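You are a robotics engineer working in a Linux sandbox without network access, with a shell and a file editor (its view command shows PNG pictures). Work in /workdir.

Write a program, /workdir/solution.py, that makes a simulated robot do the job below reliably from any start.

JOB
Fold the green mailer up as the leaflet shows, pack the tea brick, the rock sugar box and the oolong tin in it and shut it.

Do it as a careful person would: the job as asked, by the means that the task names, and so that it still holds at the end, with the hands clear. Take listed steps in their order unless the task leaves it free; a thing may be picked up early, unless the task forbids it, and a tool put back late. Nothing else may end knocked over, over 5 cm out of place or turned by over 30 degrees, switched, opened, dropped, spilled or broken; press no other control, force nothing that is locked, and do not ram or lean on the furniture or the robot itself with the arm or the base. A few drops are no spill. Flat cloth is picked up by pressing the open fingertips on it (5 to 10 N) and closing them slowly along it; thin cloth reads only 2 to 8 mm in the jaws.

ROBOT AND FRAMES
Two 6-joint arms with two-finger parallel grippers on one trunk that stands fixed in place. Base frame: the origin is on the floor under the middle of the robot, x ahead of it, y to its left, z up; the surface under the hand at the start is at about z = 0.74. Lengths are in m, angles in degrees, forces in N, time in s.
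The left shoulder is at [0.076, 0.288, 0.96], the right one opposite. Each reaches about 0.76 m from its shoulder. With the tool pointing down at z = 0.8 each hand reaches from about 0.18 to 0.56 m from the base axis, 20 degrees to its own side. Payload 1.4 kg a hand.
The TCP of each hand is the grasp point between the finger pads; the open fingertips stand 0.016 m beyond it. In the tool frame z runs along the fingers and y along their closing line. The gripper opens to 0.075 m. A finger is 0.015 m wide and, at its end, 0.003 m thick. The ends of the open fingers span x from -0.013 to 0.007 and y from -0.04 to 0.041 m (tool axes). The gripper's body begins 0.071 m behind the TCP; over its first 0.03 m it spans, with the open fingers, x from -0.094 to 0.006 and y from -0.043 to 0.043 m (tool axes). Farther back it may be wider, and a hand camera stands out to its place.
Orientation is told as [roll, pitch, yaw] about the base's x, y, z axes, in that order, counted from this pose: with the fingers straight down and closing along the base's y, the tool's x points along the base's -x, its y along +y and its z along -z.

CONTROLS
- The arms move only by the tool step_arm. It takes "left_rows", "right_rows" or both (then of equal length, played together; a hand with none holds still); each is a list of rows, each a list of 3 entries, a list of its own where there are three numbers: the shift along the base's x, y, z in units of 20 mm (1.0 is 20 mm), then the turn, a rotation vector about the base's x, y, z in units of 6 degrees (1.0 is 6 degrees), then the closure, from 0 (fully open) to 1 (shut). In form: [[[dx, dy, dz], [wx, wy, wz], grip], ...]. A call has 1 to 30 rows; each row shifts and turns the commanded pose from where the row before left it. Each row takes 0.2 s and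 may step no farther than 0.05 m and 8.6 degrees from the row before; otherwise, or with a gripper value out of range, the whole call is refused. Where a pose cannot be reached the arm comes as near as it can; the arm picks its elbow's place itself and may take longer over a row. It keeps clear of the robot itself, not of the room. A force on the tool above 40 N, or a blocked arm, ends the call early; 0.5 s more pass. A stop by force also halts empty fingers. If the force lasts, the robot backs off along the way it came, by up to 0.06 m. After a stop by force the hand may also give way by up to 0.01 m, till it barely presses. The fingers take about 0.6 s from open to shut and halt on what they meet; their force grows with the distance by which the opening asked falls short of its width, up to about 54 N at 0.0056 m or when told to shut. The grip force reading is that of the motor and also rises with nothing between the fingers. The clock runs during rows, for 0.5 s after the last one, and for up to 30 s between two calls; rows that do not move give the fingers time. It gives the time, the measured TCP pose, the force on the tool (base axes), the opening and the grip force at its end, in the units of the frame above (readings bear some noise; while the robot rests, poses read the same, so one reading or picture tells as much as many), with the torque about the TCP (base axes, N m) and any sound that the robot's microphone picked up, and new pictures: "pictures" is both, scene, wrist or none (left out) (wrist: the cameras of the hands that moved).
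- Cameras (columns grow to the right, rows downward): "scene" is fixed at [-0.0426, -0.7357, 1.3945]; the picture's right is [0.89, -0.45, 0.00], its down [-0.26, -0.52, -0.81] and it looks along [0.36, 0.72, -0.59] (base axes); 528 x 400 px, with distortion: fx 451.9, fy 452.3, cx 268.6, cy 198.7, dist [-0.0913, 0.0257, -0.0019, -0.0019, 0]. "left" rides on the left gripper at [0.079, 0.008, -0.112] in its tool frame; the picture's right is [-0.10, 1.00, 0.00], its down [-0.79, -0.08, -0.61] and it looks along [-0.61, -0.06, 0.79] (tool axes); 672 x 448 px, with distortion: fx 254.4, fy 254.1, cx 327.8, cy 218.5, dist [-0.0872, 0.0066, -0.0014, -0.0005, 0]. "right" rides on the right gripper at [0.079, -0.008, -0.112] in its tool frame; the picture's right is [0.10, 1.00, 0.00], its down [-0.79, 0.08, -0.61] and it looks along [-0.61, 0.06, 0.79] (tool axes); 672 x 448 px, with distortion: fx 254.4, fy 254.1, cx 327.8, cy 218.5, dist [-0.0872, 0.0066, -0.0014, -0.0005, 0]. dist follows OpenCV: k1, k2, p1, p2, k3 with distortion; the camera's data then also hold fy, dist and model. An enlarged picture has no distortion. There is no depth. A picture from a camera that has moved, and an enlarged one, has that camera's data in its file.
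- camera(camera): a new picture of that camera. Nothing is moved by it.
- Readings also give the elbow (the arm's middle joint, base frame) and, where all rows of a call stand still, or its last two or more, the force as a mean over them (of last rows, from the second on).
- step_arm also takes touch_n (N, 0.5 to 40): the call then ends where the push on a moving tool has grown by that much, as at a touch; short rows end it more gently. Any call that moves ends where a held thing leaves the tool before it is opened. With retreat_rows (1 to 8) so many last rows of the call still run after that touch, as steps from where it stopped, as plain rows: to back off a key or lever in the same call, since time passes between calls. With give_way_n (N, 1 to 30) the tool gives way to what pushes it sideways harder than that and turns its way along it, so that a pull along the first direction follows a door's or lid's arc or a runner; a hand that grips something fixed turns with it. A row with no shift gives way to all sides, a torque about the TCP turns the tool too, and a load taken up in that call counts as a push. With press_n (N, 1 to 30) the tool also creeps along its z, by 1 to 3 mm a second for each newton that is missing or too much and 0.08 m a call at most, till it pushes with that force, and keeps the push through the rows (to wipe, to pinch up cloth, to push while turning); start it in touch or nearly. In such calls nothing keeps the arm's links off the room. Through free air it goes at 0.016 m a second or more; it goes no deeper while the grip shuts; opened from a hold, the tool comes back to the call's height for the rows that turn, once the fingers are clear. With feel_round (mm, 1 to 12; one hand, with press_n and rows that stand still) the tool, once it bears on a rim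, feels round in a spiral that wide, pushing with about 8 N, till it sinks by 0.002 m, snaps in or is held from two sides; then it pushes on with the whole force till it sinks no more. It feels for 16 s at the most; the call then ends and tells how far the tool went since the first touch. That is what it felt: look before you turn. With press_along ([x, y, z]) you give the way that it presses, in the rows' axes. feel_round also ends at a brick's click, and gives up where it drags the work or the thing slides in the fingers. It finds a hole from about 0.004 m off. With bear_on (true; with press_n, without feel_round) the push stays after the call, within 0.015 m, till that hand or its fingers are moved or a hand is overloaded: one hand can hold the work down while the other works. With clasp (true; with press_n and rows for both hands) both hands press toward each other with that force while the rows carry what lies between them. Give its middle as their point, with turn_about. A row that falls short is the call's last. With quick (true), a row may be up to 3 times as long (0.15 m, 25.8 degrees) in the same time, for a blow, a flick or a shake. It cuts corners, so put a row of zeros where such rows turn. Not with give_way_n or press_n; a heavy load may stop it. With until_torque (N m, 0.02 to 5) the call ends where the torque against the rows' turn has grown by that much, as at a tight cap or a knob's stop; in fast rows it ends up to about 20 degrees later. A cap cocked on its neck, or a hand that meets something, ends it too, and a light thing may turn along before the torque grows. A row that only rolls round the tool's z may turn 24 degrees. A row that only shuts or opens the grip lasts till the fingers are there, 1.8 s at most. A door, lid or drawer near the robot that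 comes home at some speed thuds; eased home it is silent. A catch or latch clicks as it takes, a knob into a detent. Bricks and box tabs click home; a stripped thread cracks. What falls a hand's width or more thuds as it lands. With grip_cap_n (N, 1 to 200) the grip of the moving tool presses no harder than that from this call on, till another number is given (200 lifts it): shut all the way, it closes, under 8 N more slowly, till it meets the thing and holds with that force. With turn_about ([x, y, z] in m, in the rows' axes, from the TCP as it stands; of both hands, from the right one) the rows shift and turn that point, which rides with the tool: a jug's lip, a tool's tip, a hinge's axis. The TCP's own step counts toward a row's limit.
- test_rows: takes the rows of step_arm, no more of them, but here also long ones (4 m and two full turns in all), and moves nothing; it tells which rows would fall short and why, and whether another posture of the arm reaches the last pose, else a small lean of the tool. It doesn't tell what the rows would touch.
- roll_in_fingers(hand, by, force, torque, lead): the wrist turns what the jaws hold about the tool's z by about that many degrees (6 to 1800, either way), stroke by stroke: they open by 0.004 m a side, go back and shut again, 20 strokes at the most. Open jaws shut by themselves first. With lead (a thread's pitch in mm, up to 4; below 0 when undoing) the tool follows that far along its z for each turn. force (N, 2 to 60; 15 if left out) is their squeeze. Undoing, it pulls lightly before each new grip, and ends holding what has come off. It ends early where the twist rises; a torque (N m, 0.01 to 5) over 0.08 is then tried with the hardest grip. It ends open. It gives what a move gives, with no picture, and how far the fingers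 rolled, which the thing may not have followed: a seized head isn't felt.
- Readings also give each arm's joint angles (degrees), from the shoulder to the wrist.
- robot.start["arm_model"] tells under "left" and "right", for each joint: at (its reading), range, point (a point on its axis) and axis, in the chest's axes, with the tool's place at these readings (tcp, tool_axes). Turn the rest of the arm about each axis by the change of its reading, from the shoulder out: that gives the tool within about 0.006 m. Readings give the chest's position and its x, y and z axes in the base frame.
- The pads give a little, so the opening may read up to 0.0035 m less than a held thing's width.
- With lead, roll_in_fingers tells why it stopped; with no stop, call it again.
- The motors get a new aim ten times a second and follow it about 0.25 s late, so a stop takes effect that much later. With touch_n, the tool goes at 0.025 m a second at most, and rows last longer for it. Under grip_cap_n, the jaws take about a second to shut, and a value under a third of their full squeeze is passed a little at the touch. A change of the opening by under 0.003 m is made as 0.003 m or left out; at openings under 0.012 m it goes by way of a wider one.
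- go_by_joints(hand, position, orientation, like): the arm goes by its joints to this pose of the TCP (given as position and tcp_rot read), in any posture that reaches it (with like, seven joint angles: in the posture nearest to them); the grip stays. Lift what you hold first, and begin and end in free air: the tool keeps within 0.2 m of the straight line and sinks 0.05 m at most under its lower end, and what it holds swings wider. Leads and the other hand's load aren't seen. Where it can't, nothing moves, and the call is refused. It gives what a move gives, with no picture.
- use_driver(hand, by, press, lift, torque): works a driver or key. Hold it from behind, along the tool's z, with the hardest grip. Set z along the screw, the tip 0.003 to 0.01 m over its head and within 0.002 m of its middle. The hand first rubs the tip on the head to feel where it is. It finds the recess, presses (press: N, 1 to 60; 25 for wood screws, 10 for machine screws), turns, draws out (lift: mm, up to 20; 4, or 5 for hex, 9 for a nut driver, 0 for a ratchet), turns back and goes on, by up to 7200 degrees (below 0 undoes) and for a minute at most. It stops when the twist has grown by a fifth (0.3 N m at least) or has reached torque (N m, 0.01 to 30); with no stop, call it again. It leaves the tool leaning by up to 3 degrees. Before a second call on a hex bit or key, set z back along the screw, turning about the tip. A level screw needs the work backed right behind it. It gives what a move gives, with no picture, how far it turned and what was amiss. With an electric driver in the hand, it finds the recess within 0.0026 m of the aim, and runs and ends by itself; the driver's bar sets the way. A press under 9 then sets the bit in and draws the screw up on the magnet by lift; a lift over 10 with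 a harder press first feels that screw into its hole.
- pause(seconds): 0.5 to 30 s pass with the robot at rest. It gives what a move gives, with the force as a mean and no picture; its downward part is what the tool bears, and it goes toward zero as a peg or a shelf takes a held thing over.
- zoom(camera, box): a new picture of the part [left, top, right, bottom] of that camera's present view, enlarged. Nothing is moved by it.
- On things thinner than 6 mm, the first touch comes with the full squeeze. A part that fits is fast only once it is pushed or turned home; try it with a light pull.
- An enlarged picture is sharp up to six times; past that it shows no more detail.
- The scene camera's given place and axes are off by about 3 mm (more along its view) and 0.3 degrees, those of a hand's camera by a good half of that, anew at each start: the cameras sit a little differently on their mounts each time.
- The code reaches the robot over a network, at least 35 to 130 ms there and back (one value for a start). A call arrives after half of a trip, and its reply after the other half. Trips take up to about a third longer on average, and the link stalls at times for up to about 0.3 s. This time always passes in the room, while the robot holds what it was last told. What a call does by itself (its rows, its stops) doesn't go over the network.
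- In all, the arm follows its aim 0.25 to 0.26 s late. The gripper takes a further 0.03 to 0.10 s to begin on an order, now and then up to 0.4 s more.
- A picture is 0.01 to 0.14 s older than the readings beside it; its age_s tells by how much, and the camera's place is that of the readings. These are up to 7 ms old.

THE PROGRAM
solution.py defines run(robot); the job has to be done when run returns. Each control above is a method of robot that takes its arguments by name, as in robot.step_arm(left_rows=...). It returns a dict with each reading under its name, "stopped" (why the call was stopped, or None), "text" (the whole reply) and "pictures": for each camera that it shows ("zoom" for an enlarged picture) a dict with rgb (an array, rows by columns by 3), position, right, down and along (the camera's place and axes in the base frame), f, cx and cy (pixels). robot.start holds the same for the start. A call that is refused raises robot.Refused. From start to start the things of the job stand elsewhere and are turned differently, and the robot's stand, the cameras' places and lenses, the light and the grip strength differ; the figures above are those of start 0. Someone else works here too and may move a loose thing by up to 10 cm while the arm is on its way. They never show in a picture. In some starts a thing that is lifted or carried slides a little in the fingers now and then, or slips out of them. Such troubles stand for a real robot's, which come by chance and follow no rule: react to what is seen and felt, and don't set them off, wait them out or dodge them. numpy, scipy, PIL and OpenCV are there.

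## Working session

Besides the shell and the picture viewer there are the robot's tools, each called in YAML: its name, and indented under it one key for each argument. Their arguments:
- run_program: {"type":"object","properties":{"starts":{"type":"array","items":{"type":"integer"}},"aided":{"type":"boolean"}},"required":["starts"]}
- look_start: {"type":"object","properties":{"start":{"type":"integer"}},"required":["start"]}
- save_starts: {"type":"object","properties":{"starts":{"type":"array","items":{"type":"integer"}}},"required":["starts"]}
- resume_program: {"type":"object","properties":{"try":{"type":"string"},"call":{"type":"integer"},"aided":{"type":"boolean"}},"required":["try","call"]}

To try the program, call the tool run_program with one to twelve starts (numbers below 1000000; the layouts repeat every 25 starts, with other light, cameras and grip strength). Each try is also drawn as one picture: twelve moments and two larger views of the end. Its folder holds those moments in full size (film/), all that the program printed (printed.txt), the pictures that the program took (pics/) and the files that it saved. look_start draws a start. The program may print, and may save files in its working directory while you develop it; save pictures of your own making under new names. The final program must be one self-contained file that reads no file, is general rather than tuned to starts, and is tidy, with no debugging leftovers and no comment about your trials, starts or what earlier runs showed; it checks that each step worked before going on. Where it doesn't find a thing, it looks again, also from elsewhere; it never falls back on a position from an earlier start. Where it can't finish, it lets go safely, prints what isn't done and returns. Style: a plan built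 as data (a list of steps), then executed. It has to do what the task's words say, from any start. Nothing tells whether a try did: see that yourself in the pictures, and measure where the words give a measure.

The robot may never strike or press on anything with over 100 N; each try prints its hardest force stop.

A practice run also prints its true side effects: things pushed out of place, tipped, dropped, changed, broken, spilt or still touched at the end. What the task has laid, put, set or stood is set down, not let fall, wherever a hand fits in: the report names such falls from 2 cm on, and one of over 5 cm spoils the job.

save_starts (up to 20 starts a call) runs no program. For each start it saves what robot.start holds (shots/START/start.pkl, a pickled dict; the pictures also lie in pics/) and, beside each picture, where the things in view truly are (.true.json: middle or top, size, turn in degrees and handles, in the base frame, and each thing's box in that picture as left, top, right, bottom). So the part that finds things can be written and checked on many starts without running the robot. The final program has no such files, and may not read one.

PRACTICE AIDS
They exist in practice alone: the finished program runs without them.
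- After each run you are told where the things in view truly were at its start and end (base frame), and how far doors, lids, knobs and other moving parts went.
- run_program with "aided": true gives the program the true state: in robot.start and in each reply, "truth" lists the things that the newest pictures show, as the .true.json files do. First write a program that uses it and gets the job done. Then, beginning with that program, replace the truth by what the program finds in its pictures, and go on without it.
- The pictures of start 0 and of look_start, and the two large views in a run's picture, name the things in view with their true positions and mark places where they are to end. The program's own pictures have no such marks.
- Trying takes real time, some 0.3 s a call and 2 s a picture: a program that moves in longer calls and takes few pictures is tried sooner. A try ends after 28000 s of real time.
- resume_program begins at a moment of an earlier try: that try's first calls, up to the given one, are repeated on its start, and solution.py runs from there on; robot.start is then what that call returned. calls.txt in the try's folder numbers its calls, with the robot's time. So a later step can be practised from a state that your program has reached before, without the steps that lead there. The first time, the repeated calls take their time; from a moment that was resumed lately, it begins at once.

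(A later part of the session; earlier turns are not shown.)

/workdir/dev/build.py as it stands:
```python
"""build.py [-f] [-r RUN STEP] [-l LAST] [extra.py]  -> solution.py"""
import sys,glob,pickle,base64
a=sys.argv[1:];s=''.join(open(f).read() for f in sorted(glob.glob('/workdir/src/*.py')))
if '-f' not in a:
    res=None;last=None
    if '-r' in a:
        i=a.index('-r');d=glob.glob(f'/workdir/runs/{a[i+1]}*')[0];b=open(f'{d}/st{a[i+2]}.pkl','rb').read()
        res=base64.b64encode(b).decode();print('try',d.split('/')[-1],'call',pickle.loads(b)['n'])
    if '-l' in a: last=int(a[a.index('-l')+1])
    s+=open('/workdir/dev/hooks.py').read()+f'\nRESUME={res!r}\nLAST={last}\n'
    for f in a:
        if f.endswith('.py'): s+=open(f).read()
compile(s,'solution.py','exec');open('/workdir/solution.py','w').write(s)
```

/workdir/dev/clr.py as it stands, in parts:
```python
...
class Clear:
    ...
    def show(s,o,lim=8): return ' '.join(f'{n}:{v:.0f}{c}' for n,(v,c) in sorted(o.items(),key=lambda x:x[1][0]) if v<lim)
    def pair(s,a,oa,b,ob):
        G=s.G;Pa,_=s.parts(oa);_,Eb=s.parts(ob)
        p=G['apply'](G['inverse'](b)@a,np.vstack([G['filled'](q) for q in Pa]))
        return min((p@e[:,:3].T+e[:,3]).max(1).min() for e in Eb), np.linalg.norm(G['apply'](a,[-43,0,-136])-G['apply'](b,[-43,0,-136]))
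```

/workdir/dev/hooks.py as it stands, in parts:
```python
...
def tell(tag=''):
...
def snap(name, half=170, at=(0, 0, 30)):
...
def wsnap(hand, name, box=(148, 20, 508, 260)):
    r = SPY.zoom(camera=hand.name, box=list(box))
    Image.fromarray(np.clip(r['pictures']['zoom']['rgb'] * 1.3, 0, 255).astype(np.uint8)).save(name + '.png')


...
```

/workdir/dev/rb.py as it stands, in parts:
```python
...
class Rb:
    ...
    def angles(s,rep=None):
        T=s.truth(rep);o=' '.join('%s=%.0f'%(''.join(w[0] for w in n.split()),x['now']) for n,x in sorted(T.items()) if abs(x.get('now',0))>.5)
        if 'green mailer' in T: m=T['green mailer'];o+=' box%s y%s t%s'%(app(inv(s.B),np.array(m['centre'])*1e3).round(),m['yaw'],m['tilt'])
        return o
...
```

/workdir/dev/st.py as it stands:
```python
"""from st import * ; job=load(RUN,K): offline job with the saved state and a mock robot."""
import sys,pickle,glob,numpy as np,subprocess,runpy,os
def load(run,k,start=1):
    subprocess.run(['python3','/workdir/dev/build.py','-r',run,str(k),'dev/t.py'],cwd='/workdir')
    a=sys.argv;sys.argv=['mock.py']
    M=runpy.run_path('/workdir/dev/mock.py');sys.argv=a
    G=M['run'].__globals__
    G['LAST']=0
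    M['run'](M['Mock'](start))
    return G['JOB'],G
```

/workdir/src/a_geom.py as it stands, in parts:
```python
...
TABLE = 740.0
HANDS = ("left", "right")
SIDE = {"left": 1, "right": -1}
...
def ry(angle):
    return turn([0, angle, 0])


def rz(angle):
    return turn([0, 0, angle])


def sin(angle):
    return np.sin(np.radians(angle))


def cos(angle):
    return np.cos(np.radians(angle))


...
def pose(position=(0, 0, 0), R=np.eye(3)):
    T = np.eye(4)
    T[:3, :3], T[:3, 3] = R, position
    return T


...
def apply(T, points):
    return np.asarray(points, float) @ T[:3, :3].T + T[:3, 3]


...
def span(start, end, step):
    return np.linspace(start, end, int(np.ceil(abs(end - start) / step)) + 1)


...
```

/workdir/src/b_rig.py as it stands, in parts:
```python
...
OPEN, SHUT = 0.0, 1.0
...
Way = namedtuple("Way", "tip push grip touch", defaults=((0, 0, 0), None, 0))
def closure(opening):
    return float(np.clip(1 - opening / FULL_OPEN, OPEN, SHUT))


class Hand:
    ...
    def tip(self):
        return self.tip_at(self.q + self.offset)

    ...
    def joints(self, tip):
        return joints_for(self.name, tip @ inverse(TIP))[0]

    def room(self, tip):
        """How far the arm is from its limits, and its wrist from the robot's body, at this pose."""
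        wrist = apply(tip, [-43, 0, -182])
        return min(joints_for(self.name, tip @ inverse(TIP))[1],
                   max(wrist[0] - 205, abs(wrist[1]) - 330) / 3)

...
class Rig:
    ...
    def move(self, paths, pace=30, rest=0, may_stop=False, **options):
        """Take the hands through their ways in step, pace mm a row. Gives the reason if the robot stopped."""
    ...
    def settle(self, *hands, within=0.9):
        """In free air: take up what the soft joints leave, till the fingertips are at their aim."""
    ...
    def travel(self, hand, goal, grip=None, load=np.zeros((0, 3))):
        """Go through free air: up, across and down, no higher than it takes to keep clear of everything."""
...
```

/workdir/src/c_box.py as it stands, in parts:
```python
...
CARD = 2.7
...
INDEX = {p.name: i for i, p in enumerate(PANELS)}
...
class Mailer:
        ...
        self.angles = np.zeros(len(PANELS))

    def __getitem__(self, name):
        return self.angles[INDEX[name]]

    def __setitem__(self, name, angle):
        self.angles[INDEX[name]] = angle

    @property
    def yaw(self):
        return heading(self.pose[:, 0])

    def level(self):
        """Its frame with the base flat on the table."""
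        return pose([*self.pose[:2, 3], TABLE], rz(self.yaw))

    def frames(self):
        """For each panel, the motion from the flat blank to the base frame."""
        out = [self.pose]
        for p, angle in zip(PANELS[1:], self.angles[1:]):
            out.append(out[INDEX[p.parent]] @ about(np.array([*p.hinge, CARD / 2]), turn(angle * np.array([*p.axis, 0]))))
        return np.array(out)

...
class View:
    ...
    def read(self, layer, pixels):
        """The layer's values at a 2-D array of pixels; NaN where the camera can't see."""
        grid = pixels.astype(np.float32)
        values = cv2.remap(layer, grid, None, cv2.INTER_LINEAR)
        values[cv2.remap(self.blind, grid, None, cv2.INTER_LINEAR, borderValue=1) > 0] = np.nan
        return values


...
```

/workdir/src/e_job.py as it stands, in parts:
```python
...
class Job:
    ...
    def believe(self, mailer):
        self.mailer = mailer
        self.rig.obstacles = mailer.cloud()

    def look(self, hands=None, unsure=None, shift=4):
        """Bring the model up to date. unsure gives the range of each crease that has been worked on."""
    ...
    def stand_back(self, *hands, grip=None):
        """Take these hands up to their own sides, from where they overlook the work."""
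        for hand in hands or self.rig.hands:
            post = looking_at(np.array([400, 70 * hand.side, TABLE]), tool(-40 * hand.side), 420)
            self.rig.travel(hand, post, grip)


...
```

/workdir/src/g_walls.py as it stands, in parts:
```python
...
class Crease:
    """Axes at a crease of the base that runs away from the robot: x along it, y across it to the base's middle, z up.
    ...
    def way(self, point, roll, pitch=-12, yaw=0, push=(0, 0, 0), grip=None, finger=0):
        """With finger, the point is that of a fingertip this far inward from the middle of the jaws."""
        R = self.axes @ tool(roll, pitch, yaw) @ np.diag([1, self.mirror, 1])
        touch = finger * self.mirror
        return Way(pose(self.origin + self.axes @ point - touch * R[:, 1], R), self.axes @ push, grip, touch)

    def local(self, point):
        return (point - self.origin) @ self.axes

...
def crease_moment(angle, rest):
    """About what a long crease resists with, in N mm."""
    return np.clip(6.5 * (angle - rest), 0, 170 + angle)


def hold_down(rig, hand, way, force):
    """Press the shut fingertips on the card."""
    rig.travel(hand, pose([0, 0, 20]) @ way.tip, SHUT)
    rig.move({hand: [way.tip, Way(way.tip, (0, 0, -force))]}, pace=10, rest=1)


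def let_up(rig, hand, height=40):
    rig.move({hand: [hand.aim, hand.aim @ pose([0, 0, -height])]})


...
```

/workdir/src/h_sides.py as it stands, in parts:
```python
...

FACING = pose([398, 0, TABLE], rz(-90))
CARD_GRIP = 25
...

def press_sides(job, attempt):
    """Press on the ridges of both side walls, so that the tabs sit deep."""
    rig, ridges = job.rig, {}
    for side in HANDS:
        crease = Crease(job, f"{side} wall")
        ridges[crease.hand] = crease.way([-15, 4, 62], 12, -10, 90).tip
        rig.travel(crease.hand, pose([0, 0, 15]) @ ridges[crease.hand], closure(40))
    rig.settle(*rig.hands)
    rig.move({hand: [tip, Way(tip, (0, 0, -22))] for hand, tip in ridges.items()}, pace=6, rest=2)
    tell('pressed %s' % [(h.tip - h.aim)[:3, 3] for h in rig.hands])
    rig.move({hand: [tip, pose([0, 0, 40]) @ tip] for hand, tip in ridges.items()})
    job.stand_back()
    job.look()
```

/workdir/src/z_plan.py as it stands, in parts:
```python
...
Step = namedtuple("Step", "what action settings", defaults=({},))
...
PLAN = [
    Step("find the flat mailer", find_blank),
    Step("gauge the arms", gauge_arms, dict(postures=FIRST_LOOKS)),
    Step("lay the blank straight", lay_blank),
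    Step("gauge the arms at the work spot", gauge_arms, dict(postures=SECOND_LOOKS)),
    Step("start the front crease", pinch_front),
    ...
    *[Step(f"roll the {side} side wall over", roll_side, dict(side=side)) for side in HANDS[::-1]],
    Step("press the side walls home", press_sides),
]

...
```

resume_program:
  try: "037_start1"
  call: 344
  aided: true

```text
start 1: the program ran to its end; ended at 1007 s after 78 calls; force stops 0; side effects: none; picture: runs/046_start1/film.png
truly, at the start (base frame, m): green mailer middle [0.44, -0.079, 0.741], turned 1.0 degrees; tea brick middle [0.369, -0.382, 0.749], turned -7.0 degrees; green mailer inside top [0.44, -0.075, 0.743], turned 1.0 degrees; rock sugar box middle [0.478, -0.285, 0.75], turned -161.0 degrees; oolong tin middle [0.355, 0.316, 0.75], turned 75.0 degrees; green mailer left front ear middle [0.32, -0.167, 0.741], turned to -0.0 degrees (shut 90.0, open 0.0); green mailer left back ear middle [0.318, 0.006, 0.741], turned to 0.0 degrees (shut 90.0, open 0.0); green mailer left lid wing middle [0.33, 0.096, 0.741], turned to 0.0 degrees (shut 90.0, open 0.0); green mailer front wall middle [0.441, -0.167, 0.741], turned to 0.0 degrees (shut 90.0, open 0.0); green mailer left outer wall middle [0.313, -0.08, 0.741], turned to -0.0 degrees (shut 90.0, open 0.0); green mailer left wall top middle [0.28, -0.081, 0.741], turned to 0.0 degrees (shut 90.0, open 0.0); green mailer left inner wall middle [0.249, -0.081, 0.741], turned to 0.0 degrees (shut 90.0, open 0.0); green mailer back wall middle [0.439, 0.009, 0.741], turned to -0.0 degrees (shut 90.0, open 0.0); green mailer lid middle [0.438, 0.096, 0.741], turned to -0.0 degrees (shut 90.0, open 0.0); green mailer tuck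 flap middle [0.437, 0.178, 0.741], turned to -0.0 degrees (shut 90.0, open 0.0); green mailer right front ear middle [0.562, -0.164, 0.741], turned to -0.0 degrees (shut 90.0, open 0.0)
truly, at the end (base frame, m): green mailer middle [0.415, -0.008, 0.741], turned -96.0 degrees; tea brick middle [0.369, -0.382, 0.749], turned -7.0 degrees; green mailer inside top [0.419, -0.008, 0.743], turned -96.0 degrees; rock sugar box middle [0.478, -0.285, 0.75], turned -161.0 degrees; oolong tin middle [0.355, 0.316, 0.75], turned 75.0 degrees; green mailer right lid wing middle [0.464, -0.122, 0.858], turned to 1.2 degrees (shut 90.0, open 0.0); green mailer right wall top middle [0.404, -0.102, 0.8], turned to 79.6 degrees (shut 90.0, open 0.0); green mailer left lid wing middle [0.488, 0.093, 0.858], turned to 0.8 degrees (shut 90.0, open 0.0); green mailer right outer wall middle [0.404, -0.106, 0.771], turned to 89.6 degrees (shut 90.0, open 0.0); green mailer right inner wall middle [0.405, -0.099, 0.772], turned to 99.6 degrees (shut 90.0, open 0.0); green mailer left wall top middle [0.426, 0.087, 0.8], turned to 87.1 degrees (shut 90.0, open 0.0); green mailer tuck flap middle [0.481, -0.015, 0.939], turned to 0.7 degrees (shut 90.0, open 0.0); green mailer left outer wall middle [0.426, 0.09, 0.771], turned to 89.5 degrees (shut 90.0, open 0.0); green mailer left inner wall middle [0.425, 0.083, 0.771], turned to 92.2 degrees (shut 90.0, open 0.0); green mailer lid middle [0.477, -0.015, 0.857], turned to -3.8 degrees (shut 90.0, open 0.0); green mailer front wall middle [0.356, -0.001, 0.77], turned to 89.8 degrees (shut 90.0, open 0.0)
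truly, parts that move: green mailer left front ear turns from 90 (shut) to 0 (open) degrees: -0 at the start, -0 to 90 on the way, 89.5 at the end; green mailer left back ear turns from 90 (shut) to 0 (open) degrees: 0 at the start, 0 to 92.4 on the way, 89.5 at the end; green mailer left lid wing turns from 90 (shut) to 0 (open) degrees: 0 at the start, -1 to 0.8 on the way, 0.8 at the end; green mailer front wall turns from 90 (shut) to 0 (open) degrees: 0 at the start, 0 to 90.6 on the way, 89.8 at the end; green mailer left outer wall turns from 90 (shut) to 0 (open) degrees: -0 at the start, -0 to 90.5 on the way, 89.5 at the end; green mailer left wall top turns from 90 (shut) to 0 (open) degrees: 0 at the start, 0 to 98.8 on the way, 87.1 at the end; green mailer left inner wall turns from 90 (shut) to 0 (open) degrees: 0 at the start, 0 to 108.8 on the way, 92.2 at the end; green mailer back wall turns from 90 (shut) to 0 (open) degrees: -0 at the start, -0 to 91.6 on the way, 90.5 at the end
a:91/91 RFE:82/90 RBE:75/90 RT:89/80 RI:90/100
#376 [14] roll the right side wall over (1s) @407.3,-3.5,-96.9 fr=90 ba=91 li=-3 LFE=83 LBE=92 RFE=90 RBE=90 RW=90 RT=80 RI=100 | T@417.0,4.0,-96.0 t0 fr=90 ba=91 li=-3 LFE=83 LBE=92 RFE=90 RBE=90 RW=90 RT=80 RI=100 ~fr,ba,li,RFE,RBE
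#382 under T@415.0,3.0,-97.0 t1 fr=90 ba=91 li=-3 LFE=83 LBE=92 RFE=90 RBE=90 RW=90 RT=80 RI=100 ~fl,LG,RFE,RBE,RG
#385 180 T@414.0,2.0,-96.0 t0 fr=90 ba=91 li=-3 LFE=89 LBE=92 LW=86 LT=78 LI=12 RFE=90 RBE=90 RW=90 RT=80 RI=100 ~li,fl,RFE,RBE,RG
#391 205 66.9 [-1.7 -0.5  1.9] T@412.0,2.0,-97.0 t0 fr=90 ba=91 li=-3 LFE=89 LBE=92 LW=83 LT=88 LI=24 RFE=90 RBE=90 RW=90 RT=80 RI=100 RG=1 ~ba,li,fl,RFE,RBE
#392 230 36.0 T@412.0,6.0,-97.0 t0 fr=90 ba=91 li=-3 LFE=90 LBE=92 LW=90 LT=99 LI=34 RFE=90 RBE=90 RW=90 RT=80 RI=100 RG=1 ~li,fl,RFE,RBE,RI
#395 shut 8.7 T@413.0,-3.0,-97.0 t0 fr=90 ba=91 li=-3 LFE=90 LBE=90 LW=90 LT=71 LI=109 RFE=90 RBE=90 RW=90 RT=80 RI=100 RG=1 ~li,fl,RFE,RBE,RI
#397 rolled 16.2 [-31.3   6.1   4.4] T@415.0,-5.0,-97.0 t0 fr=90 ba=91 li=-3 LFE=90 LBE=90 LW=90 LT=79 LI=101 RFE=90 RBE=90 RW=90 RT=80 RI=100 RG=1 ~li,fl,RFE,RBE,RI
  #399 heard: click, click
#399 shut 8.7 T@413.0,-2.0,-97.0 t0 fr=90 ba=90 li=-3 LFE=90 LBE=90 LW=90 LT=81 LI=100 RFE=90 RBE=90 RW=90 RT=80 RI=100 RG=1 ~li,fl,RFE,RBE,RI
#401 rolled 16.2 [-31.3   6.    6.1] T@415.0,-6.0,-97.0 t0 fr=90 ba=90 li=-3 LFE=90 LBE=90 LW=90 LT=82 LI=98 RFE=90 RBE=90 RW=90 RT=80 RI=100 RG=1 ~li,fl,RFE,RBE,RI
#403 up T@415.0,-8.0,-96.0 t0 fr=90 ba=90 li=-4 LFE=90 LBE=90 LW=90 LT=87 LI=92 RFE=90 RBE=90 RW=90 RT=80 RI=100 RG=1 ~fl,RFE,RBE,RW,RI
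#408 look s608 m0.24 d [-10.   -8.4] -1.2 fr:87/90 ba:89/90 LFE:81/90 RFE:84/90 RBE:84/90
#408 [15] roll the left side wall over (1s) @405.0,-16.4,-97.2 fr=90 ba=90 li=-4 LFE=90 LBE=90 LW=90 LT=87 LI=92 RFE=90 RBE=90 RW=90 RT=80 RI=100 RG=1 | T@415.0,-8.0,-96.0 t0 fr=90 ba=90 li=-4 LFE=90 LBE=90 LW=90 LT=87 LI=92 RFE=90 RBE=90 RW=90 RT=80 RI=100 RG=1 ~ba,LFE,LBE,RFE,RBE
#414 pressed [array([-5.4,  2. , -1.3]), array([-4.9, -1.2, -2.5])] T@415.0,-8.0,-96.0 t0 fr=90 ba=90 li=-4 LFE=90 LBE=90 LW=90 LT=87 LI=92 RFE=90 RBE=90 RW=90 RT=80 RI=100 RG=1 ~fl,LFE,LBE,RFE,RBE
#422 look s586 m0.26 d [-10.3  -7.5] -1.2 
#422 [16] press the side walls home (0s) @404.7,-15.5,-97.2 fr=90 ba=90 li=-4 LFE=90 LBE=90 LW=90 LT=87 LI=92 RFE=90 RBE=90 RW=90 RT=80 RI=100 RG=1 | T@415.0,-8.0,-96.0 t0 fr=90 ba=90 li=-4 LFE=90 LBE=90 LW=90 LT=87 LI=92 RFE=90 RBE=90 RW=90 RT=80 RI=100 RG=1 ~ba,LFE,LBE,RFE,RBE
```

```bash
cd /workdir && head -11 runs/046_start1/printed.txt | cut -c1-190; cat > dev/x4.py <<'E'
USE_TRUTH=True
def fine(tag, side='right'):
    T=SPY.T
    print(f'#{SPY.n}', tag, *['%.1f'%T[f'{side} {n}']['now'] for n in ('outer wall','wall top','inner wall')], 'tilt', T['green mailer']['tilt'], 'open %.1f'%getattr(JOB.rig,side).opening)
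def exper(job, attempt):
    rig, crease = job.rig, Crease(job, "right wall")
    hand, helper = crease.hand, crease.helper
    ridge=crease.way([-10,6,62],-6,-10,90)
    rig.travel(hand, pose([0,0,15])@ridge.tip, closure(40)); rig.settle(hand); fine('above')
    for f in (5,15,22,30):
        rig.move({hand: [Way(ridge.tip,(0,0,-f))]}, pace=6, rest=2); fine(f'ridge{f} {crease.local(hand.tip[:3,3])}')
    wsnap(hand,'ridge')
    let_up(rig,hand); fine('end')
    job.stand_back()
PLAN[16]=Step('exper',exper)
E
python3 dev/build.py -r 046 16 -l 17 dev/x4.py && python3 dev/mock.py 1 | tail -1
```

```text
#354 under T@409.0,-6.0,-96.0 t22 fr=61 ba=83 li=-3 LFE=83 LBE=92 LG=-1 RFE=83 RBE=74 ~li,fl,LI,LG,RG
#357 180 T@411.0,-5.0,-96.0 t0 fr=90 ba=80 li=-3 LFE=83 LBE=92 LG=-1 RFE=89 RBE=90 RW=87 RT=72 RI=16 ~li,fl,LT,LI,LG
#363 205 66.9 [-0.3 -0.9  3. ] T@410.0,-5.0,-96.0 t0 fr=90 ba=92 li=-3 LFE=83 LBE=92 RFE=89 RBE=89 RW=81 RT=82 RI=31 ~fl,LFE,LW,LT,LI
#364 230 36.0 T@409.0,-11.0,-95.0 t0 fr=90 ba=91 li=-3 LFE=83 LBE=92 RFE=90 RBE=90 RW=90 RT=95 RI=40 ~fl,LFE,LW,LT,LI
#367 shut 8.7 T@412.0,-4.0,-96.0 t0 fr=90 ba=91 li=-3 LFE=83 LBE=92 RFE=90 RBE=90 RW=90 RT=74 RI=106 ~li,fl,LFE,LW,LT
  #369 heard: click, click
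#369 rolled 16.2 [-29.1  11.    3.7] T@417.0,3.0,-96.0 t0 fr=90 ba=91 li=-3 LFE=83 LBE=92 RFE=90 RBE=90 RW=90 RT=80 RI=101 ~li,fl,LFE,LW,LI
#371 up T@417.0,4.0,-96.0 t0 fr=90 ba=91 li=-3 LFE=83 LBE=92 RFE=90 RBE=90 RW=90 RT=80 RI=100 ~fl,LFE,LW,LT,LI
#376 look s615 m0.20 d [-9.7 -7.5] -0.9 fr:87/90 ba:91/91 RFE:82/90 RBE:75/90 RT:89/80 RI:90/100
#376 [14] roll the right side wall over (1s) @407.3,-3.5,-96.9 fr=90 ba=91 li=-3 LFE=83 LBE=92 RFE=90 RBE=90 RW=90 RT=80 RI=100 | T@417.0,4.0,-96.0 t0 fr=90 ba=91 li=-3 LFE=83 LBE=92 RFE=90 
#382 under T@415.0,3.0,-97.0 t1 fr=90 ba=91 li=-3 LFE=83 LBE=92 RFE=90 RBE=90 RW=90 RT=80 RI=100 ~fl,LG,RFE,RBE,RG
try 046_start1 call 408
rows 107 pics 0
```

resume_program:
  try: "046_start1"
  call: 408
  aided: true

```text
start 1: the program ran to its end; ended at 999 s after 13 calls; force stops 0; side effects: none; picture: runs/047_start1/film.png
truly, at the start (base frame, m): green mailer middle [0.44, -0.079, 0.741], turned 1.0 degrees; tea brick middle [0.369, -0.382, 0.749], turned -7.0 degrees; green mailer inside top [0.44, -0.075, 0.743], turned 1.0 degrees; rock sugar box middle [0.478, -0.285, 0.75], turned -161.0 degrees; oolong tin middle [0.355, 0.316, 0.75], turned 75.0 degrees; green mailer left front ear middle [0.32, -0.167, 0.741], turned to -0.0 degrees (shut 90.0, open 0.0); green mailer left back ear middle [0.318, 0.006, 0.741], turned to 0.0 degrees (shut 90.0, open 0.0); green mailer left lid wing middle [0.33, 0.096, 0.741], turned to 0.0 degrees (shut 90.0, open 0.0); green mailer front wall middle [0.441, -0.167, 0.741], turned to 0.0 degrees (shut 90.0, open 0.0); green mailer left outer wall middle [0.313, -0.08, 0.741], turned to -0.0 degrees (shut 90.0, open 0.0); green mailer left wall top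 middle [0.28, -0.081, 0.741], turned to 0.0 degrees (shut 90.0, open 0.0); green mailer left inner wall middle [0.249, -0.081, 0.741], turned to 0.0 degrees (shut 90.0, open 0.0); green mailer back wall middle [0.439, 0.009, 0.741], turned to -0.0 degrees (shut 90.0, open 0.0); green mailer lid middle [0.438, 0.096, 0.741], turned to -0.0 degrees (shut 90.0, open 0.0); green mailer tuck flap middle [0.437, 0.178, 0.741], turned to -0.0 degrees (shut 90.0, open 0.0); green mailer right front ear middle [0.562, -0.164, 0.741], turned to -0.0 degrees (shut 90.0, open 0.0)
truly, at the end (base frame, m): green mailer middle [0.415, -0.008, 0.741], turned -96.0 degrees; tea brick middle [0.369, -0.382, 0.749], turned -7.0 degrees; green mailer inside top [0.419, -0.008, 0.743], turned -96.0 degrees; rock sugar box middle [0.478, -0.285, 0.75], turned -161.0 degrees; oolong tin middle [0.355, 0.316, 0.75], turned 75.0 degrees; green mailer right lid wing middle [0.464, -0.122, 0.858], turned to 1.2 degrees (shut 90.0, open 0.0); green mailer right wall top middle [0.405, -0.102, 0.799], turned to 92.9 degrees (shut 90.0, open 0.0); green mailer left lid wing middle [0.488, 0.093, 0.858], turned to 0.8 degrees (shut 90.0, open 0.0); green mailer right outer wall middle [0.404, -0.106, 0.771], turned to 89.5 degrees (shut 90.0, open 0.0); green mailer right front ear middle [0.372, -0.099, 0.769], turned to 89.5 degrees (shut 90.0, open 0.0); green mailer right inner wall middle [0.405, -0.098, 0.771], turned to 86.4 degrees (shut 90.0, open 0.0); green mailer left wall top middle [0.426, 0.087, 0.8], turned to 86.8 degrees (shut 90.0, open 0.0); green mailer right back ear middle [0.437, -0.106, 0.769], turned to 89.5 degrees (shut 90.0, open 0.0); green mailer left front ear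 middle [0.393, 0.091, 0.769], turned to 89.5 degrees (shut 90.0, open 0.0); green mailer tuck flap middle [0.481, -0.015, 0.939], turned to 0.7 degrees (shut 90.0, open 0.0); green mailer left outer wall middle [0.426, 0.09, 0.771], turned to 89.5 degrees (shut 90.0, open 0.0)
truly, parts that move: green mailer left front ear turns from 90 (shut) to 0 (open) degrees: -0 at the start, -0 to 90 on the way, 89.5 at the end; green mailer left back ear turns from 90 (shut) to 0 (open) degrees: 0 at the start, 0 to 92.4 on the way, 89.5 at the end; green mailer left lid wing turns from 90 (shut) to 0 (open) degrees: 0 at the start, -1 to 0.8 on the way, 0.8 at the end; green mailer front wall turns from 90 (shut) to 0 (open) degrees: 0 at the start, 0 to 90.6 on the way, 89.8 at the end; green mailer left outer wall turns from 90 (shut) to 0 (open) degrees: -0 at the start, -0 to 90.5 on the way, 89.5 at the end; green mailer left wall top turns from 90 (shut) to 0 (open) degrees: 0 at the start, 0 to 98.8 on the way, 86.8 at the end; green mailer left inner wall turns from 90 (shut) to 0 (open) degrees: 0 at the start, 0 to 108.8 on the way, 92.5 at the end; green mailer back wall turns from 90 (shut) to 0 (open) degrees: -0 at the start, -0 to 91.6 on the way, 90.5 at the end
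#412 above 89.6 79.6 99.6 tilt 0 open 39.9
#413 ridge5 [-13.5   5.4  64.7] 89.6 79.7 99.5 tilt 0 open 39.9
#414 ridge15 [-14.8   7.4  61.4] 90.4 91.7 88.8 tilt 0 open 39.6
#415 ridge22 [-15.4   7.3  60.2] 90.4 94.0 86.5 tilt 0 open 39.6
#416 ridge30 [-18.3   7.4  57.4] 90.4 94.0 86.4 tilt 0 open 39.3
#418 end 89.5 92.9 86.4 tilt 0 open 39.9
#421 [16] exper (0s) @405.0,-16.4,-97.2 fr=90 ba=90 li=-4 LFE=90 LBE=90 LW=90 LT=87 LI=92 RFE=90 RBE=90 RW=90 RT=80 RI=100 RG=1 | T@415.0,-8.0,-96.0 t0 fr=90 ba=90 li=-4 LFE=90 LBE=90 LW=90 LT=87 LI=92 RFE=90 RBE=90 RW=90 RT=93 RI=86 RG=1 ~fr,ba,li,LBE,LI
```

```bash
cd /workdir
cat > /tmp/c2.py <<'E'
import sys; sys.path.insert(0,'/workdir/dev')
from st import *; from clr import *
job,G=load('047',17); globals().update({k:v for k,v in G.items() if not k.startswith('__')})
C=Clear(G); m=job.mailer
for n in INDEX: m[n]=90
for n in ('lid','flap','left wing','right wing','base'): m[n]=0
def wing_grip(m,side,s0,d0,tau):
    F=m.frames()[INDEX[side+' wing']]; out=-SIDE[side]*F[:3,0]; up=F[:3,1]
    z=-(cos(tau)*up+sin(tau)*out); x=cos(tau)*out-sin(tau)*up
    return pose(apply(F,[-SIDE[side]*(88+d0),116.6+s0,CARD/2]),np.array([x,np.cross(z,x),z]).T)
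for X in (400,420,440):
  m.pose=pose([X,0,TABLE],rz(-90))
  for s0,d0,tau in [(80,18,45),(84,20,38),(84,22,32),(80,24,28)]:
    out=[]
    for w,ph in [(0,0),(50,0),(98,0),(98,25),(96,35),(95,42),(95,50)]:
        m['left wing']=m['right wing']=w; m['lid']=ph
        t=wing_grip(m,'right',s0,d0,tau); t2=wing_grip(m,'left',s0,d0,tau); back=t@pose([0,0,-45])
        c=C(m,t,22,skip=('right wing',)); k=min(c,key=lambda n:c[n][0])
        out.append('%d/%d r%.0f,%.0f %s%.0f p%.0f'%(w,ph,job.rig.right.room(t),job.rig.right.room(back),k[:3],c[k][0],C.pair(t,22,t2,22)[1]))
    print(X,(s0,d0,tau),' | '.join(out))
print(job.rig.right.joints(t))
E
python3 /tmp/c2.py 2>&1 | tail -13
```

```text
400 (80, 18, 45) 0/0 r43,32 lid14 p344 | 50/0 r52,47 lid13 p284 | 98/0 r46,36 fla8 p153 | 98/25 r16,2 fla8 p153 | 96/35 r7,-7 fla9 p158 | 95/42 r-9,-12 tab7 p161 | 95/50 r-38,-49 tab-22 p161
400 (84, 20, 38) 0/0 r38,28 lid13 p316 | 50/0 r59,52 lid13 p266 | 98/0 r52,43 fla2 p157 | 98/25 r19,6 fla2 p157 | 96/35 r9,-5 fla3 p161 | 95/42 r4,-11 fla4 p164 | 95/50 r-16,-18 tab-4 p164
400 (84, 22, 32) 0/0 r35,25 lid12 p291 | 50/0 r63,56 fla8 p250 | 98/0 r54,46 fla-4 p160 | 98/25 r23,11 fla-4 p160 | 96/35 r12,-1 fla-3 p164 | 95/42 r6,-8 fla-3 p166 | 95/50 r0,-14 fla-3 p166
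400 (80, 24, 28) 0/0 r33,24 fla10 p276 | 50/0 r58,51 fla2 p240 | 98/0 r50,42 fla-10 p162 | 98/25 r26,14 fla-10 p162 | 96/35 r15,2 fla-9 p166 | 95/42 r9,-5 fla-9 p167 | 95/50 r3,-12 fla-9 p167
420 (80, 18, 45) 0/0 r40,29 lid14 p344 | 50/0 r56,53 lid13 p284 | 98/0 r53,42 fla8 p153 | 98/25 r23,9 fla8 p153 | 96/35 r14,-1 fla9 p158 | 95/42 r-7,-9 tab7 p161 | 95/50 r-34,-44 tab-22 p161
420 (84, 20, 38) 0/0 r35,25 lid13 p316 | 50/0 r65,59 lid13 p266 | 98/0 r59,50 fla2 p157 | 98/25 r26,13 fla2 p157 | 96/35 r16,2 fla3 p161 | 95/42 r10,-4 fla4 p164 | 95/50 r-14,-17 tab-4 p164
420 (84, 22, 32) 0/0 r31,22 lid12 p291 | 50/0 r62,55 fla8 p250 | 98/0 r53,46 fla-4 p160 | 98/25 r30,17 fla-4 p160 | 96/35 r19,5 fla-3 p164 | 95/42 r13,-2 fla-3 p166 | 95/50 r5,-8 fla-3 p166
420 (80, 24, 28) 0/0 r30,21 fla10 p276 | 50/0 r56,49 fla2 p240 | 98/0 r49,41 fla-10 p162 | 98/25 r33,21 fla-10 p162 | 96/35 r22,9 fla-9 p166 | 95/42 r15,1 fla-9 p167 | 95/50 r9,-5 fla-9 p167
440 (80, 18, 45) 0/0 r36,26 lid14 p344 | 50/0 r61,58 lid13 p284 | 98/0 r59,49 fla8 p153 | 98/25 r29,15 fla8 p153 | 96/35 r19,6 fla9 p158 | 95/42 r-5,-8 tab7 p161 | 95/50 r-30,-40 tab-22 p161
440 (84, 20, 38) 0/0 r31,21 lid13 p316 | 50/0 r70,64 lid13 p266 | 98/0 r61,54 fla2 p157 | 98/25 r33,19 fla2 p157 | 96/35 r23,8 fla3 p161 | 95/42 r16,2 fla4 p164 | 95/50 r-12,-16 tab-4 p164
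440 (84, 22, 32) 0/0 r28,18 lid12 p291 | 50/0 r60,54 fla8 p250 | 98/0 r52,45 fla-4 p160 | 98/25 r37,24 fla-4 p160 | 96/35 r26,12 fla-3 p164 | 95/42 r19,5 fla-3 p166 | 95/50 r6,-1 fla-3 p166
440 (80, 24, 28) 0/0 r26,17 fla10 p276 | 50/0 r54,48 fla2 p240 | 98/0 r47,40 fla-10 p162 | 98/25 r40,28 fla-10 p162 | 96/35 r29,15 fla-9 p166 | 95/42 r22,8 fla-9 p167 | 95/50 r16,1 fla-9 p167
[ 48.6  32.8 147.7 -71.7 139.4  18.4]
```

```bash
cd /workdir && python3 - <<'E'
p='/workdir/src/h_sides.py';s=open(p).read()
s=s.replace("FACING = pose([398, 0, TABLE]","FACING = pose([430, 0, TABLE]")
a=s.index("def press_sides")
s=s[:a]+'''def press_side(job, attempt, side):
    """Press on the inner corner of the side wall's ridge, so that its tabs sit deep."""
    rig, crease = job.rig, Crease(job, f"{side} wall")
    hand, ridge = crease.hand, crease.way([-10, 6, 62], -6, -10, 90).tip
    rig.travel(hand, pose([0, 0, 15]) @ ridge, closure(40))
    rig.settle(hand)
    rig.move({hand: [ridge, Way(ridge, (0, 0, -18))]}, pace=6, rest=2)
    let_up(rig, hand)
    job.stand_back(hand)


'''
open(p,'w').write(s)
p='/workdir/src/c_box.py';s=open(p).read()
s=s.replace('''    @property
    def yaw(self):''','''    def folded(self, angles):
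        """A copy with these creases at other angles."""
        other = copy.deepcopy(self)
        for name, angle in angles.items():
            other[name] = angle
        return other

    def frame(self, name):
        return self.frames()[INDEX[name]]

    @property
    def yaw(self):''')
open(p,'w').write(s)
open('/workdir/src/j_close.py','w').write('''# ---------------------------------------------------------------- shutting the lid

WINGS = [f"{side} wing" for side in HANDS]
LID_HINGE, FLAP_HINGE = 116.6, 231.6


def wing_grip(mailer, side):
    """Jaws over the wing's upper corner, leaning outward so that their heel clears the lid."""
    frame = mailer.frame(f"{side} wing")
    out, up = -SIDE[side] * frame[:3, 0], frame[:3, 1]
    axes = np.array([out, np.cross(-up, out), -up]).T @ ry(-44)
    return pose(apply(frame, [-SIDE[side] * 107, LID_HINGE + 82, CARD / 2]), axes)


def tuck_wings(job, attempt):
    """Turn both wings in, and tip the lid forward by them till they stand between the side walls."""
    rig, mailer = job.rig, job.mailer

    def gripped(hand, wing, lid):
        trial = mailer.folded({f"{hand.name} wing": wing, "lid": lid})
        return Way(wing_grip(trial, hand.name), (0, 0, -min(4, 125 / (82 * sin(max(lid, 0)) + 19))))

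    for hand in rig.hands:
        rig.travel(hand, wing_grip(mailer, hand.name) @ pose([0, 0, -55]), closure(32))
    rig.settle(*rig.hands)
    rig.move({hand: wing_grip(mailer, hand.name) for hand in rig.hands}, pace=15)
    rig.move({hand: hand.way._replace(grip=SHUT) for hand in rig.hands}, rest=3, grip_cap_n=CARD_GRIP)
    tell('gripped %s' % [h.opening for h in rig.hands])
    rig.move({hand: [gripped(hand, wing, mailer["lid"]) for wing in np.linspace(mailer[f"{hand.name} wing"], 98, 20)]
              for hand in rig.hands}, rest=2)
    tell('turned'); snap('turned')
    rig.move({hand: [gripped(hand, np.interp(lid, [20, 36], [98, 95]), lid) for lid in span(mailer["lid"], 36, 3)]
              for hand in rig.hands}, rest=2)
    tell('carried'); snap('carried')
    rig.move({hand: Way(hand.aim, grip=closure(20)) for hand in rig.hands}, rest=2)
    tell('opened')
    rig.move({hand: hand.aim @ pose([-12, 0, -48]) for hand in rig.hands}, pace=15)
    job.believe(mailer.folded({"lid": 33, **dict.fromkeys(WINGS, 88)}))
    job.stand_back()
    job.look(unsure={"lid": (5, 45), **dict.fromkeys(WINGS, (40, 100))}, shift=10)


def on_lid(job, hand, lid, out, push=(0, 0, 0), aside=20, pitch=5):
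    """Shut fingertips on the lid's top, this far out from its hinge."""
    crease = Crease(job, f"{hand.name} wall")
    point = apply(job.mailer.folded({"lid": lid}).frame("lid"), [-hand.side * aside, LID_HINGE + out, -2 * cos(lid)])
    return crease.way(crease.local(point), 12, pitch, 90, push=push)


def on_flap(job, hand, lid, flap, share=1, lift=0):
    """Shut fingertips on the flap's outer face, with the push that its crease takes and a pull along it."""
    crease, frame = Crease(job, f"{hand.name} wall"), job.mailer.folded({"lid": lid, "flap": flap}).frame("flap")
    point = apply(frame, [-hand.side * 22, FLAP_HINGE + 33, -2.5 * sin(min(flap, 90))])
    force = share * 0.9 * crease_moment(flap, 0) / 33 * frame[:3, 2] - lift * frame[:3, 1]
    return crease.way(crease.local(point), 12, np.interp(flap, [0, 80], [-15, -35]), 90, push=force @ crease.axes)


def tuck_flap(job, attempt):
    """Bend the flap over the front wall, raise the lid by it till its edge is past the wall, and draw it down inside."""
    rig = job.rig
    hand, helper, start = rig.right, rig.left, job.mailer["lid"]
    rig.travel(hand, on_lid(job, hand, start - 12, 85).tip, SHUT)
    rig.move({hand: [on_lid(job, hand, lid, 85, np.clip((lid - start + 6) / 12, 0, 1) * np.array([-2 * cos(lid), 0, -6]))
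                     for lid in span(start - 12, 88, 5)]}, pace=12, rest=2)
    tell('lid down'); snap('liddown')
    rig.move({hand: [hand.aim, on_lid(job, hand, 55, 85)]}, pace=12, rest=2)
    tell('lid free')
    job.believe(job.mailer.folded({"lid": 60}))
    job.stand_back()
    job.look(unsure={"lid": (35, 90)}, shift=10)
    start = job.mailer["lid"]
    holder = on_lid(job, helper, 85, 11, aside=10).tip
    hold_down(rig, helper, Way(holder), 18)
    tell('held')
    rig.travel(hand, on_flap(job, hand, start - 8, 0).tip, SHUT)

    def follow(states):
        ways = [on_flap(job, hand, *state) for state in states]
        rig.move({hand: ways, helper: [Way(holder, (-0.7 * way.push[0], 0, -18)) for way in ways]}, pace=8, rest=1)
        tell('%s %s' % (states[-1], (hand.tip - hand.aim)[:3, 3]))

    follow([(lid, 0) for lid in span(start - 8, 89, 8)] + [(88, flap) for flap in span(0, 30, 8)] + [(86, 45), (85, 55), (82, 68)])
    snap('anvil')
    follow([(77, 78, 1, 2), (72, 86, 1, 4), (66, 94, 1, 4)])
    follow([(60, 102, 1, 4), (55, 110, 1, 3), (54, 116, 1, 1)])
    snap('past')
    follow([(60, 114, 1, -2), (66, 109, 1, -3), (70, 104, 0.8, -3)])
    snap('in')
    follow([(70, 98, 0, 0), (70, 75, 0, 0)])
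    rig.travel(hand, on_lid(job, hand, 55, 100, pitch=-20).tip)
    tell('above')
    rig.move({hand: [on_lid(job, hand, lid, 100, (0, 0, -np.interp(lid, [60, 70, 90], [0, 6, 12])), pitch=-20) for lid in span(55, 90, 5)]}, pace=10, rest=2)
    tell('shut')
    for h in rig.hands:
        let_up(rig, h)
    job.believe(job.mailer.folded({"lid": 90, "flap": 90}))
    job.stand_back()
    snap('end')
    job.look(unsure={"lid": (50, 92)}, shift=10)


''')
p='/workdir/src/z_plan.py';s=open(p).read()
s=s.replace('''    Step("press the side walls home", press_sides),
''','''    Step("press the side walls home", press_side, dict(side="right")),
    Step("set the box straight", face_robot),
    Step("tuck the lid's wings in", tuck_wings),
    Step("tuck the flap in", tuck_flap),
''')
open(p,'w').write(s)
E
cat > /tmp/c3.py <<'E'
import sys; sys.path.insert(0,'/workdir/dev')
from st import *; from clr import *
job,G=load('047',17); globals().update({k:v for k,v in G.items() if not k.startswith('__')})
C=Clear(G); m=job.mailer
m.pose=FACING.copy(); m['lid']=0
R,L=job.rig.right,job.rig.left
for w,ph in [(0,0),(50,0),(98,0),(98,20),(95,36)]:
    k=m.folded({'left wing':w,'right wing':w,'lid':ph}); t=wing_grip(k,'right'); b=t@pose([-12,0,-48])
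    print(w,ph,'%.0f %.0f'%(R.room(t),R.room(b)),C.show(C(k,t,20,skip=('right wing',)),25),'|',C.show(C(k,b,20),15))
m['left wing']=m['right wing']=90
for ph in (20,30,60,88):
    t=on_lid(job,R,ph,85).tip; print('lid',ph,'%.0f'%R.room(t),C.show(C(m.folded({'lid':ph}),t,0),25))
h=on_lid(job,L,85,11,aside=10).tip
for ph,f in [(50,0),(89,0),(85,55),(72,86),(54,116),(70,104),(70,75)]:
    k=m.folded({'lid':ph,'flap':f});t=on_flap(job,R,ph,f).tip; print('flap',ph,f,'%.0f %.0f'%(R.room(t),L.room(h)),C.show(C(k,t,0),15),'|',C.show(C(k,h,0),15),np.round(C.pair(t,0,h,0)))
for ph in (55,90):
    t=on_lid(job,R,ph,100,pitch=-20).tip; print(np.round(C.pair(t,0,h,0)),R.room(t))
E
python3 /tmp/c3.py 2>&1 | tail -18;  python3 dev/build.py -r 047 17 dev/t.py && python3 dev/mock.py 1 | grep -v '^#' | tail
```

```text
0 0 38 26 lid:15f flap:23f | 
50 0 59 58 lid:14f flap:20f | 
98 0 56 48 flap:8F lid:10f | 
98 20 31 18 flap:8F lid:10f | 
95 36 16 1 flap:10F lid:11f | 
lid 20 -1 lid:-1f flap:6f
lid 30 7 lid:-1f flap:10f
lid 60 23 lid:-1f flap:22f
lid 88 33 lid:-1f
flap 50 0 41 3 flap:-2f | lid:-3f back:7f [ 54. 174.]
flap 89 0 29 3 flap:-1f | lid:-0f back:7f [ 81. 184.]
flap 85 55 19 3 flap:0f front:14f | lid:-1f back:7f [ 90. 207.]
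flap 72 86 18 3 flap:0f front:6f | lid:-2f back:7f [ 81. 205.]
flap 54 116 25 3 flap:0f lid:15f | lid:-3f back:7f [ 58. 182.]
flap 70 104 21 3 flap:0f front:1f lid:13f | lid:-2f back:7f [ 72. 195.]
flap 70 75 17 3 flap:0f front:14f | lid:-2f back:7f [ 83. 207.]
[ 27. 137.] 46.61599298509142
[ 41. 148.] 40.279407242160914
try 047_start1 call 421
tuck the flap in: a pose is out of reach
tuck the flap in: a pose is out of reach
tuck the flap in: a pose is out of reach
FAILED at 19 tuck the flap in
rows 343 pics 1
```

```bash
cd /workdir && cat > /tmp/c4.py <<'E'
import sys; sys.path.insert(0,'/workdir/dev')
from st import *; from clr import *
job,G=load('047',17); globals().update({k:v for k,v in G.items() if not k.startswith('__')})
C=Clear(G); m=job.mailer
m.pose=FACING.copy(); m['lid']=0
R,L=job.rig.right,job.rig.left
m['left wing']=m['right wing']=90
def ol(hand,lid,out,aside,roll,pitch,yaw):
    crease = Crease(job, f"{hand.name} wall")
    point = apply(job.mailer.folded({"lid": lid}).frame("lid"), [-hand.side * aside, LID_HINGE + out, -2 * cos(lid)])
    return crease.way(crease.local(point), roll, pitch, yaw).tip
print('pusher')
for o in [(12,5,90),(25,0,90),(35,0,90),(45,0,90),(35,-6,90),(15,0,-60),(15,0,45)]:
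    print(o,[ '%.0f '%R.room(t)+C.show(C(m.folded({'lid':ph}),t,0),15) for ph in (20,30,88) for t in [ol(R,ph,85,35,*o)]])
print('holder')
B=[(m.folded({'lid':ph,'flap':f}),on_flap(job,R,ph,f).tip) for ph,f in [(45,0),(89,0),(54,116)]]+[(m.folded({'lid':ph,'flap':90}),on_lid(job,R,ph,100,pitch=-20).tip) for ph in (55,90)]
for o in [(12,5,90),(25,0,90),(30,-8,90),(20,-15,90),(25,-10,0),(20,-10,45),(20,-10,-45)]:
    h=ol(L,85,11,10,*o)
    print(o,'%.0f'%L.room(h),[C.show(C(k,h,0),5)+str(np.round(C.pair(t,0,h,0))) for k,t in B])
E
python3 /tmp/c4.py 2>&1 | tail -16
```

```text
pusher
(12, 5, 90) ['4 lid:-1f flap:6f', '11 lid:-1f flap:10f', '34 lid:-1f']
(25, 0, 90) ['28 lid:-1f flap:2f', '34 lid:-1f flap:7f', '54 lid:-2f']
(35, 0, 90) ['40 lid:-1f flap:1f', '43 lid:-1f flap:5f', '58 lid:-2f']
(45, 0, 90) ['47 lid:-2f flap:-1F right wing:14f', '47 lid:-2f flap:4f', '48 lid:-3f']
(35, -6, 90) ['50 flap:-6F lid:-3f', '53 lid:-2f flap:1f', '60 lid:-2f']
(15, 0, -60) ['25 lid:-2f flap:1f', '29 lid:-1f flap:4f', '31 lid:-2f']
(15, 0, 45) ['8 lid:-2f flap:1f', '15 lid:-2f flap:5f', '41 lid:-1f']
holder
(12, 5, 90) 3 ['lid:-3f[ 56. 172.]', 'lid:-0f[ 81. 184.]', 'lid:-3f[ 58. 182.]', 'lid:-3f[ 27. 137.]', 'lid:-0f[ 41. 148.]']
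(25, 0, 90) 28 ['lid:-4f[ 40. 166.]', 'lid:-1f[ 75. 176.]', 'lid:-3f[ 55. 173.]', 'lid:-3f[ 16. 131.]', 'lid:-1f[ 35. 140.]']
(30, -8, 90) 49 ['lid:-5f[ 15. 157.]', 'lid:-1f[ 57. 161.]', 'lid:-4f[ 44. 158.]', 'lid:-4f[  5. 119.]', 'lid:-1f[ 19. 125.]']
(20, -15, 90) 49 ['lid:-5f flap:2P[  1. 140.]', 'lid:-1f[ 39. 139.]', 'lid:-4f[ 31. 137.]', 'lid:-4f[-15.  99.]', 'lid:-1f[  8. 102.]']
(25, -10, 0) 39 ['flap:-19C lid:-4f back:4f[ 31. 200.]', 'lid:-1f back:4f[-10. 206.]', 'lid:-4f back:4f[ -9. 204.]', 'lid:-4f back:4f[ -3. 166.]', 'lid:-1f back:4f[-16. 171.]']
(20, -10, 45) 31 ['lid:-4f flap:-3C back:5f[ 17. 171.]', 'lid:-1f back:5f[ 42. 182.]', 'lid:-4f back:5f[ 39. 179.]', 'lid:-3f back:5f[ 14. 137.]', 'lid:-1f back:5f[ 13. 146.]']
(20, -10, -45) 44 ['lid:-4f flap:0C back:4f[-13. 203.]', 'lid:-0f back:4f[  9. 202.]', 'lid:-4f back:4f[ -1. 200.]', 'lid:-3f back:4f[-13. 168.]', 'lid:-0f back:4f[ -4. 169.]']
```

```bash
cd /workdir && python3 - <<'E'
p='/workdir/src/j_close.py';s=open(p).read()
s=s.replace("aside=20, pitch=5)","aside=25, pitch=6)").replace("crease.local(point), 12, pitch, 90","crease.local(point), 25, pitch, 90")
s=s.replace("on_lid(job, helper, 85, 11, aside=10)","on_lid(job, helper, 85, 11, aside=18, pitch=2)").replace("pitch=-20)","pitch=-32)")
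open(p,'w').write(s)
E
python3 dev/build.py -r 047 17 dev/t.py && python3 dev/mock.py 1 | grep -v '^#' | tail
```

```text
try 047_start1 call 421
rows 702 pics 1
```

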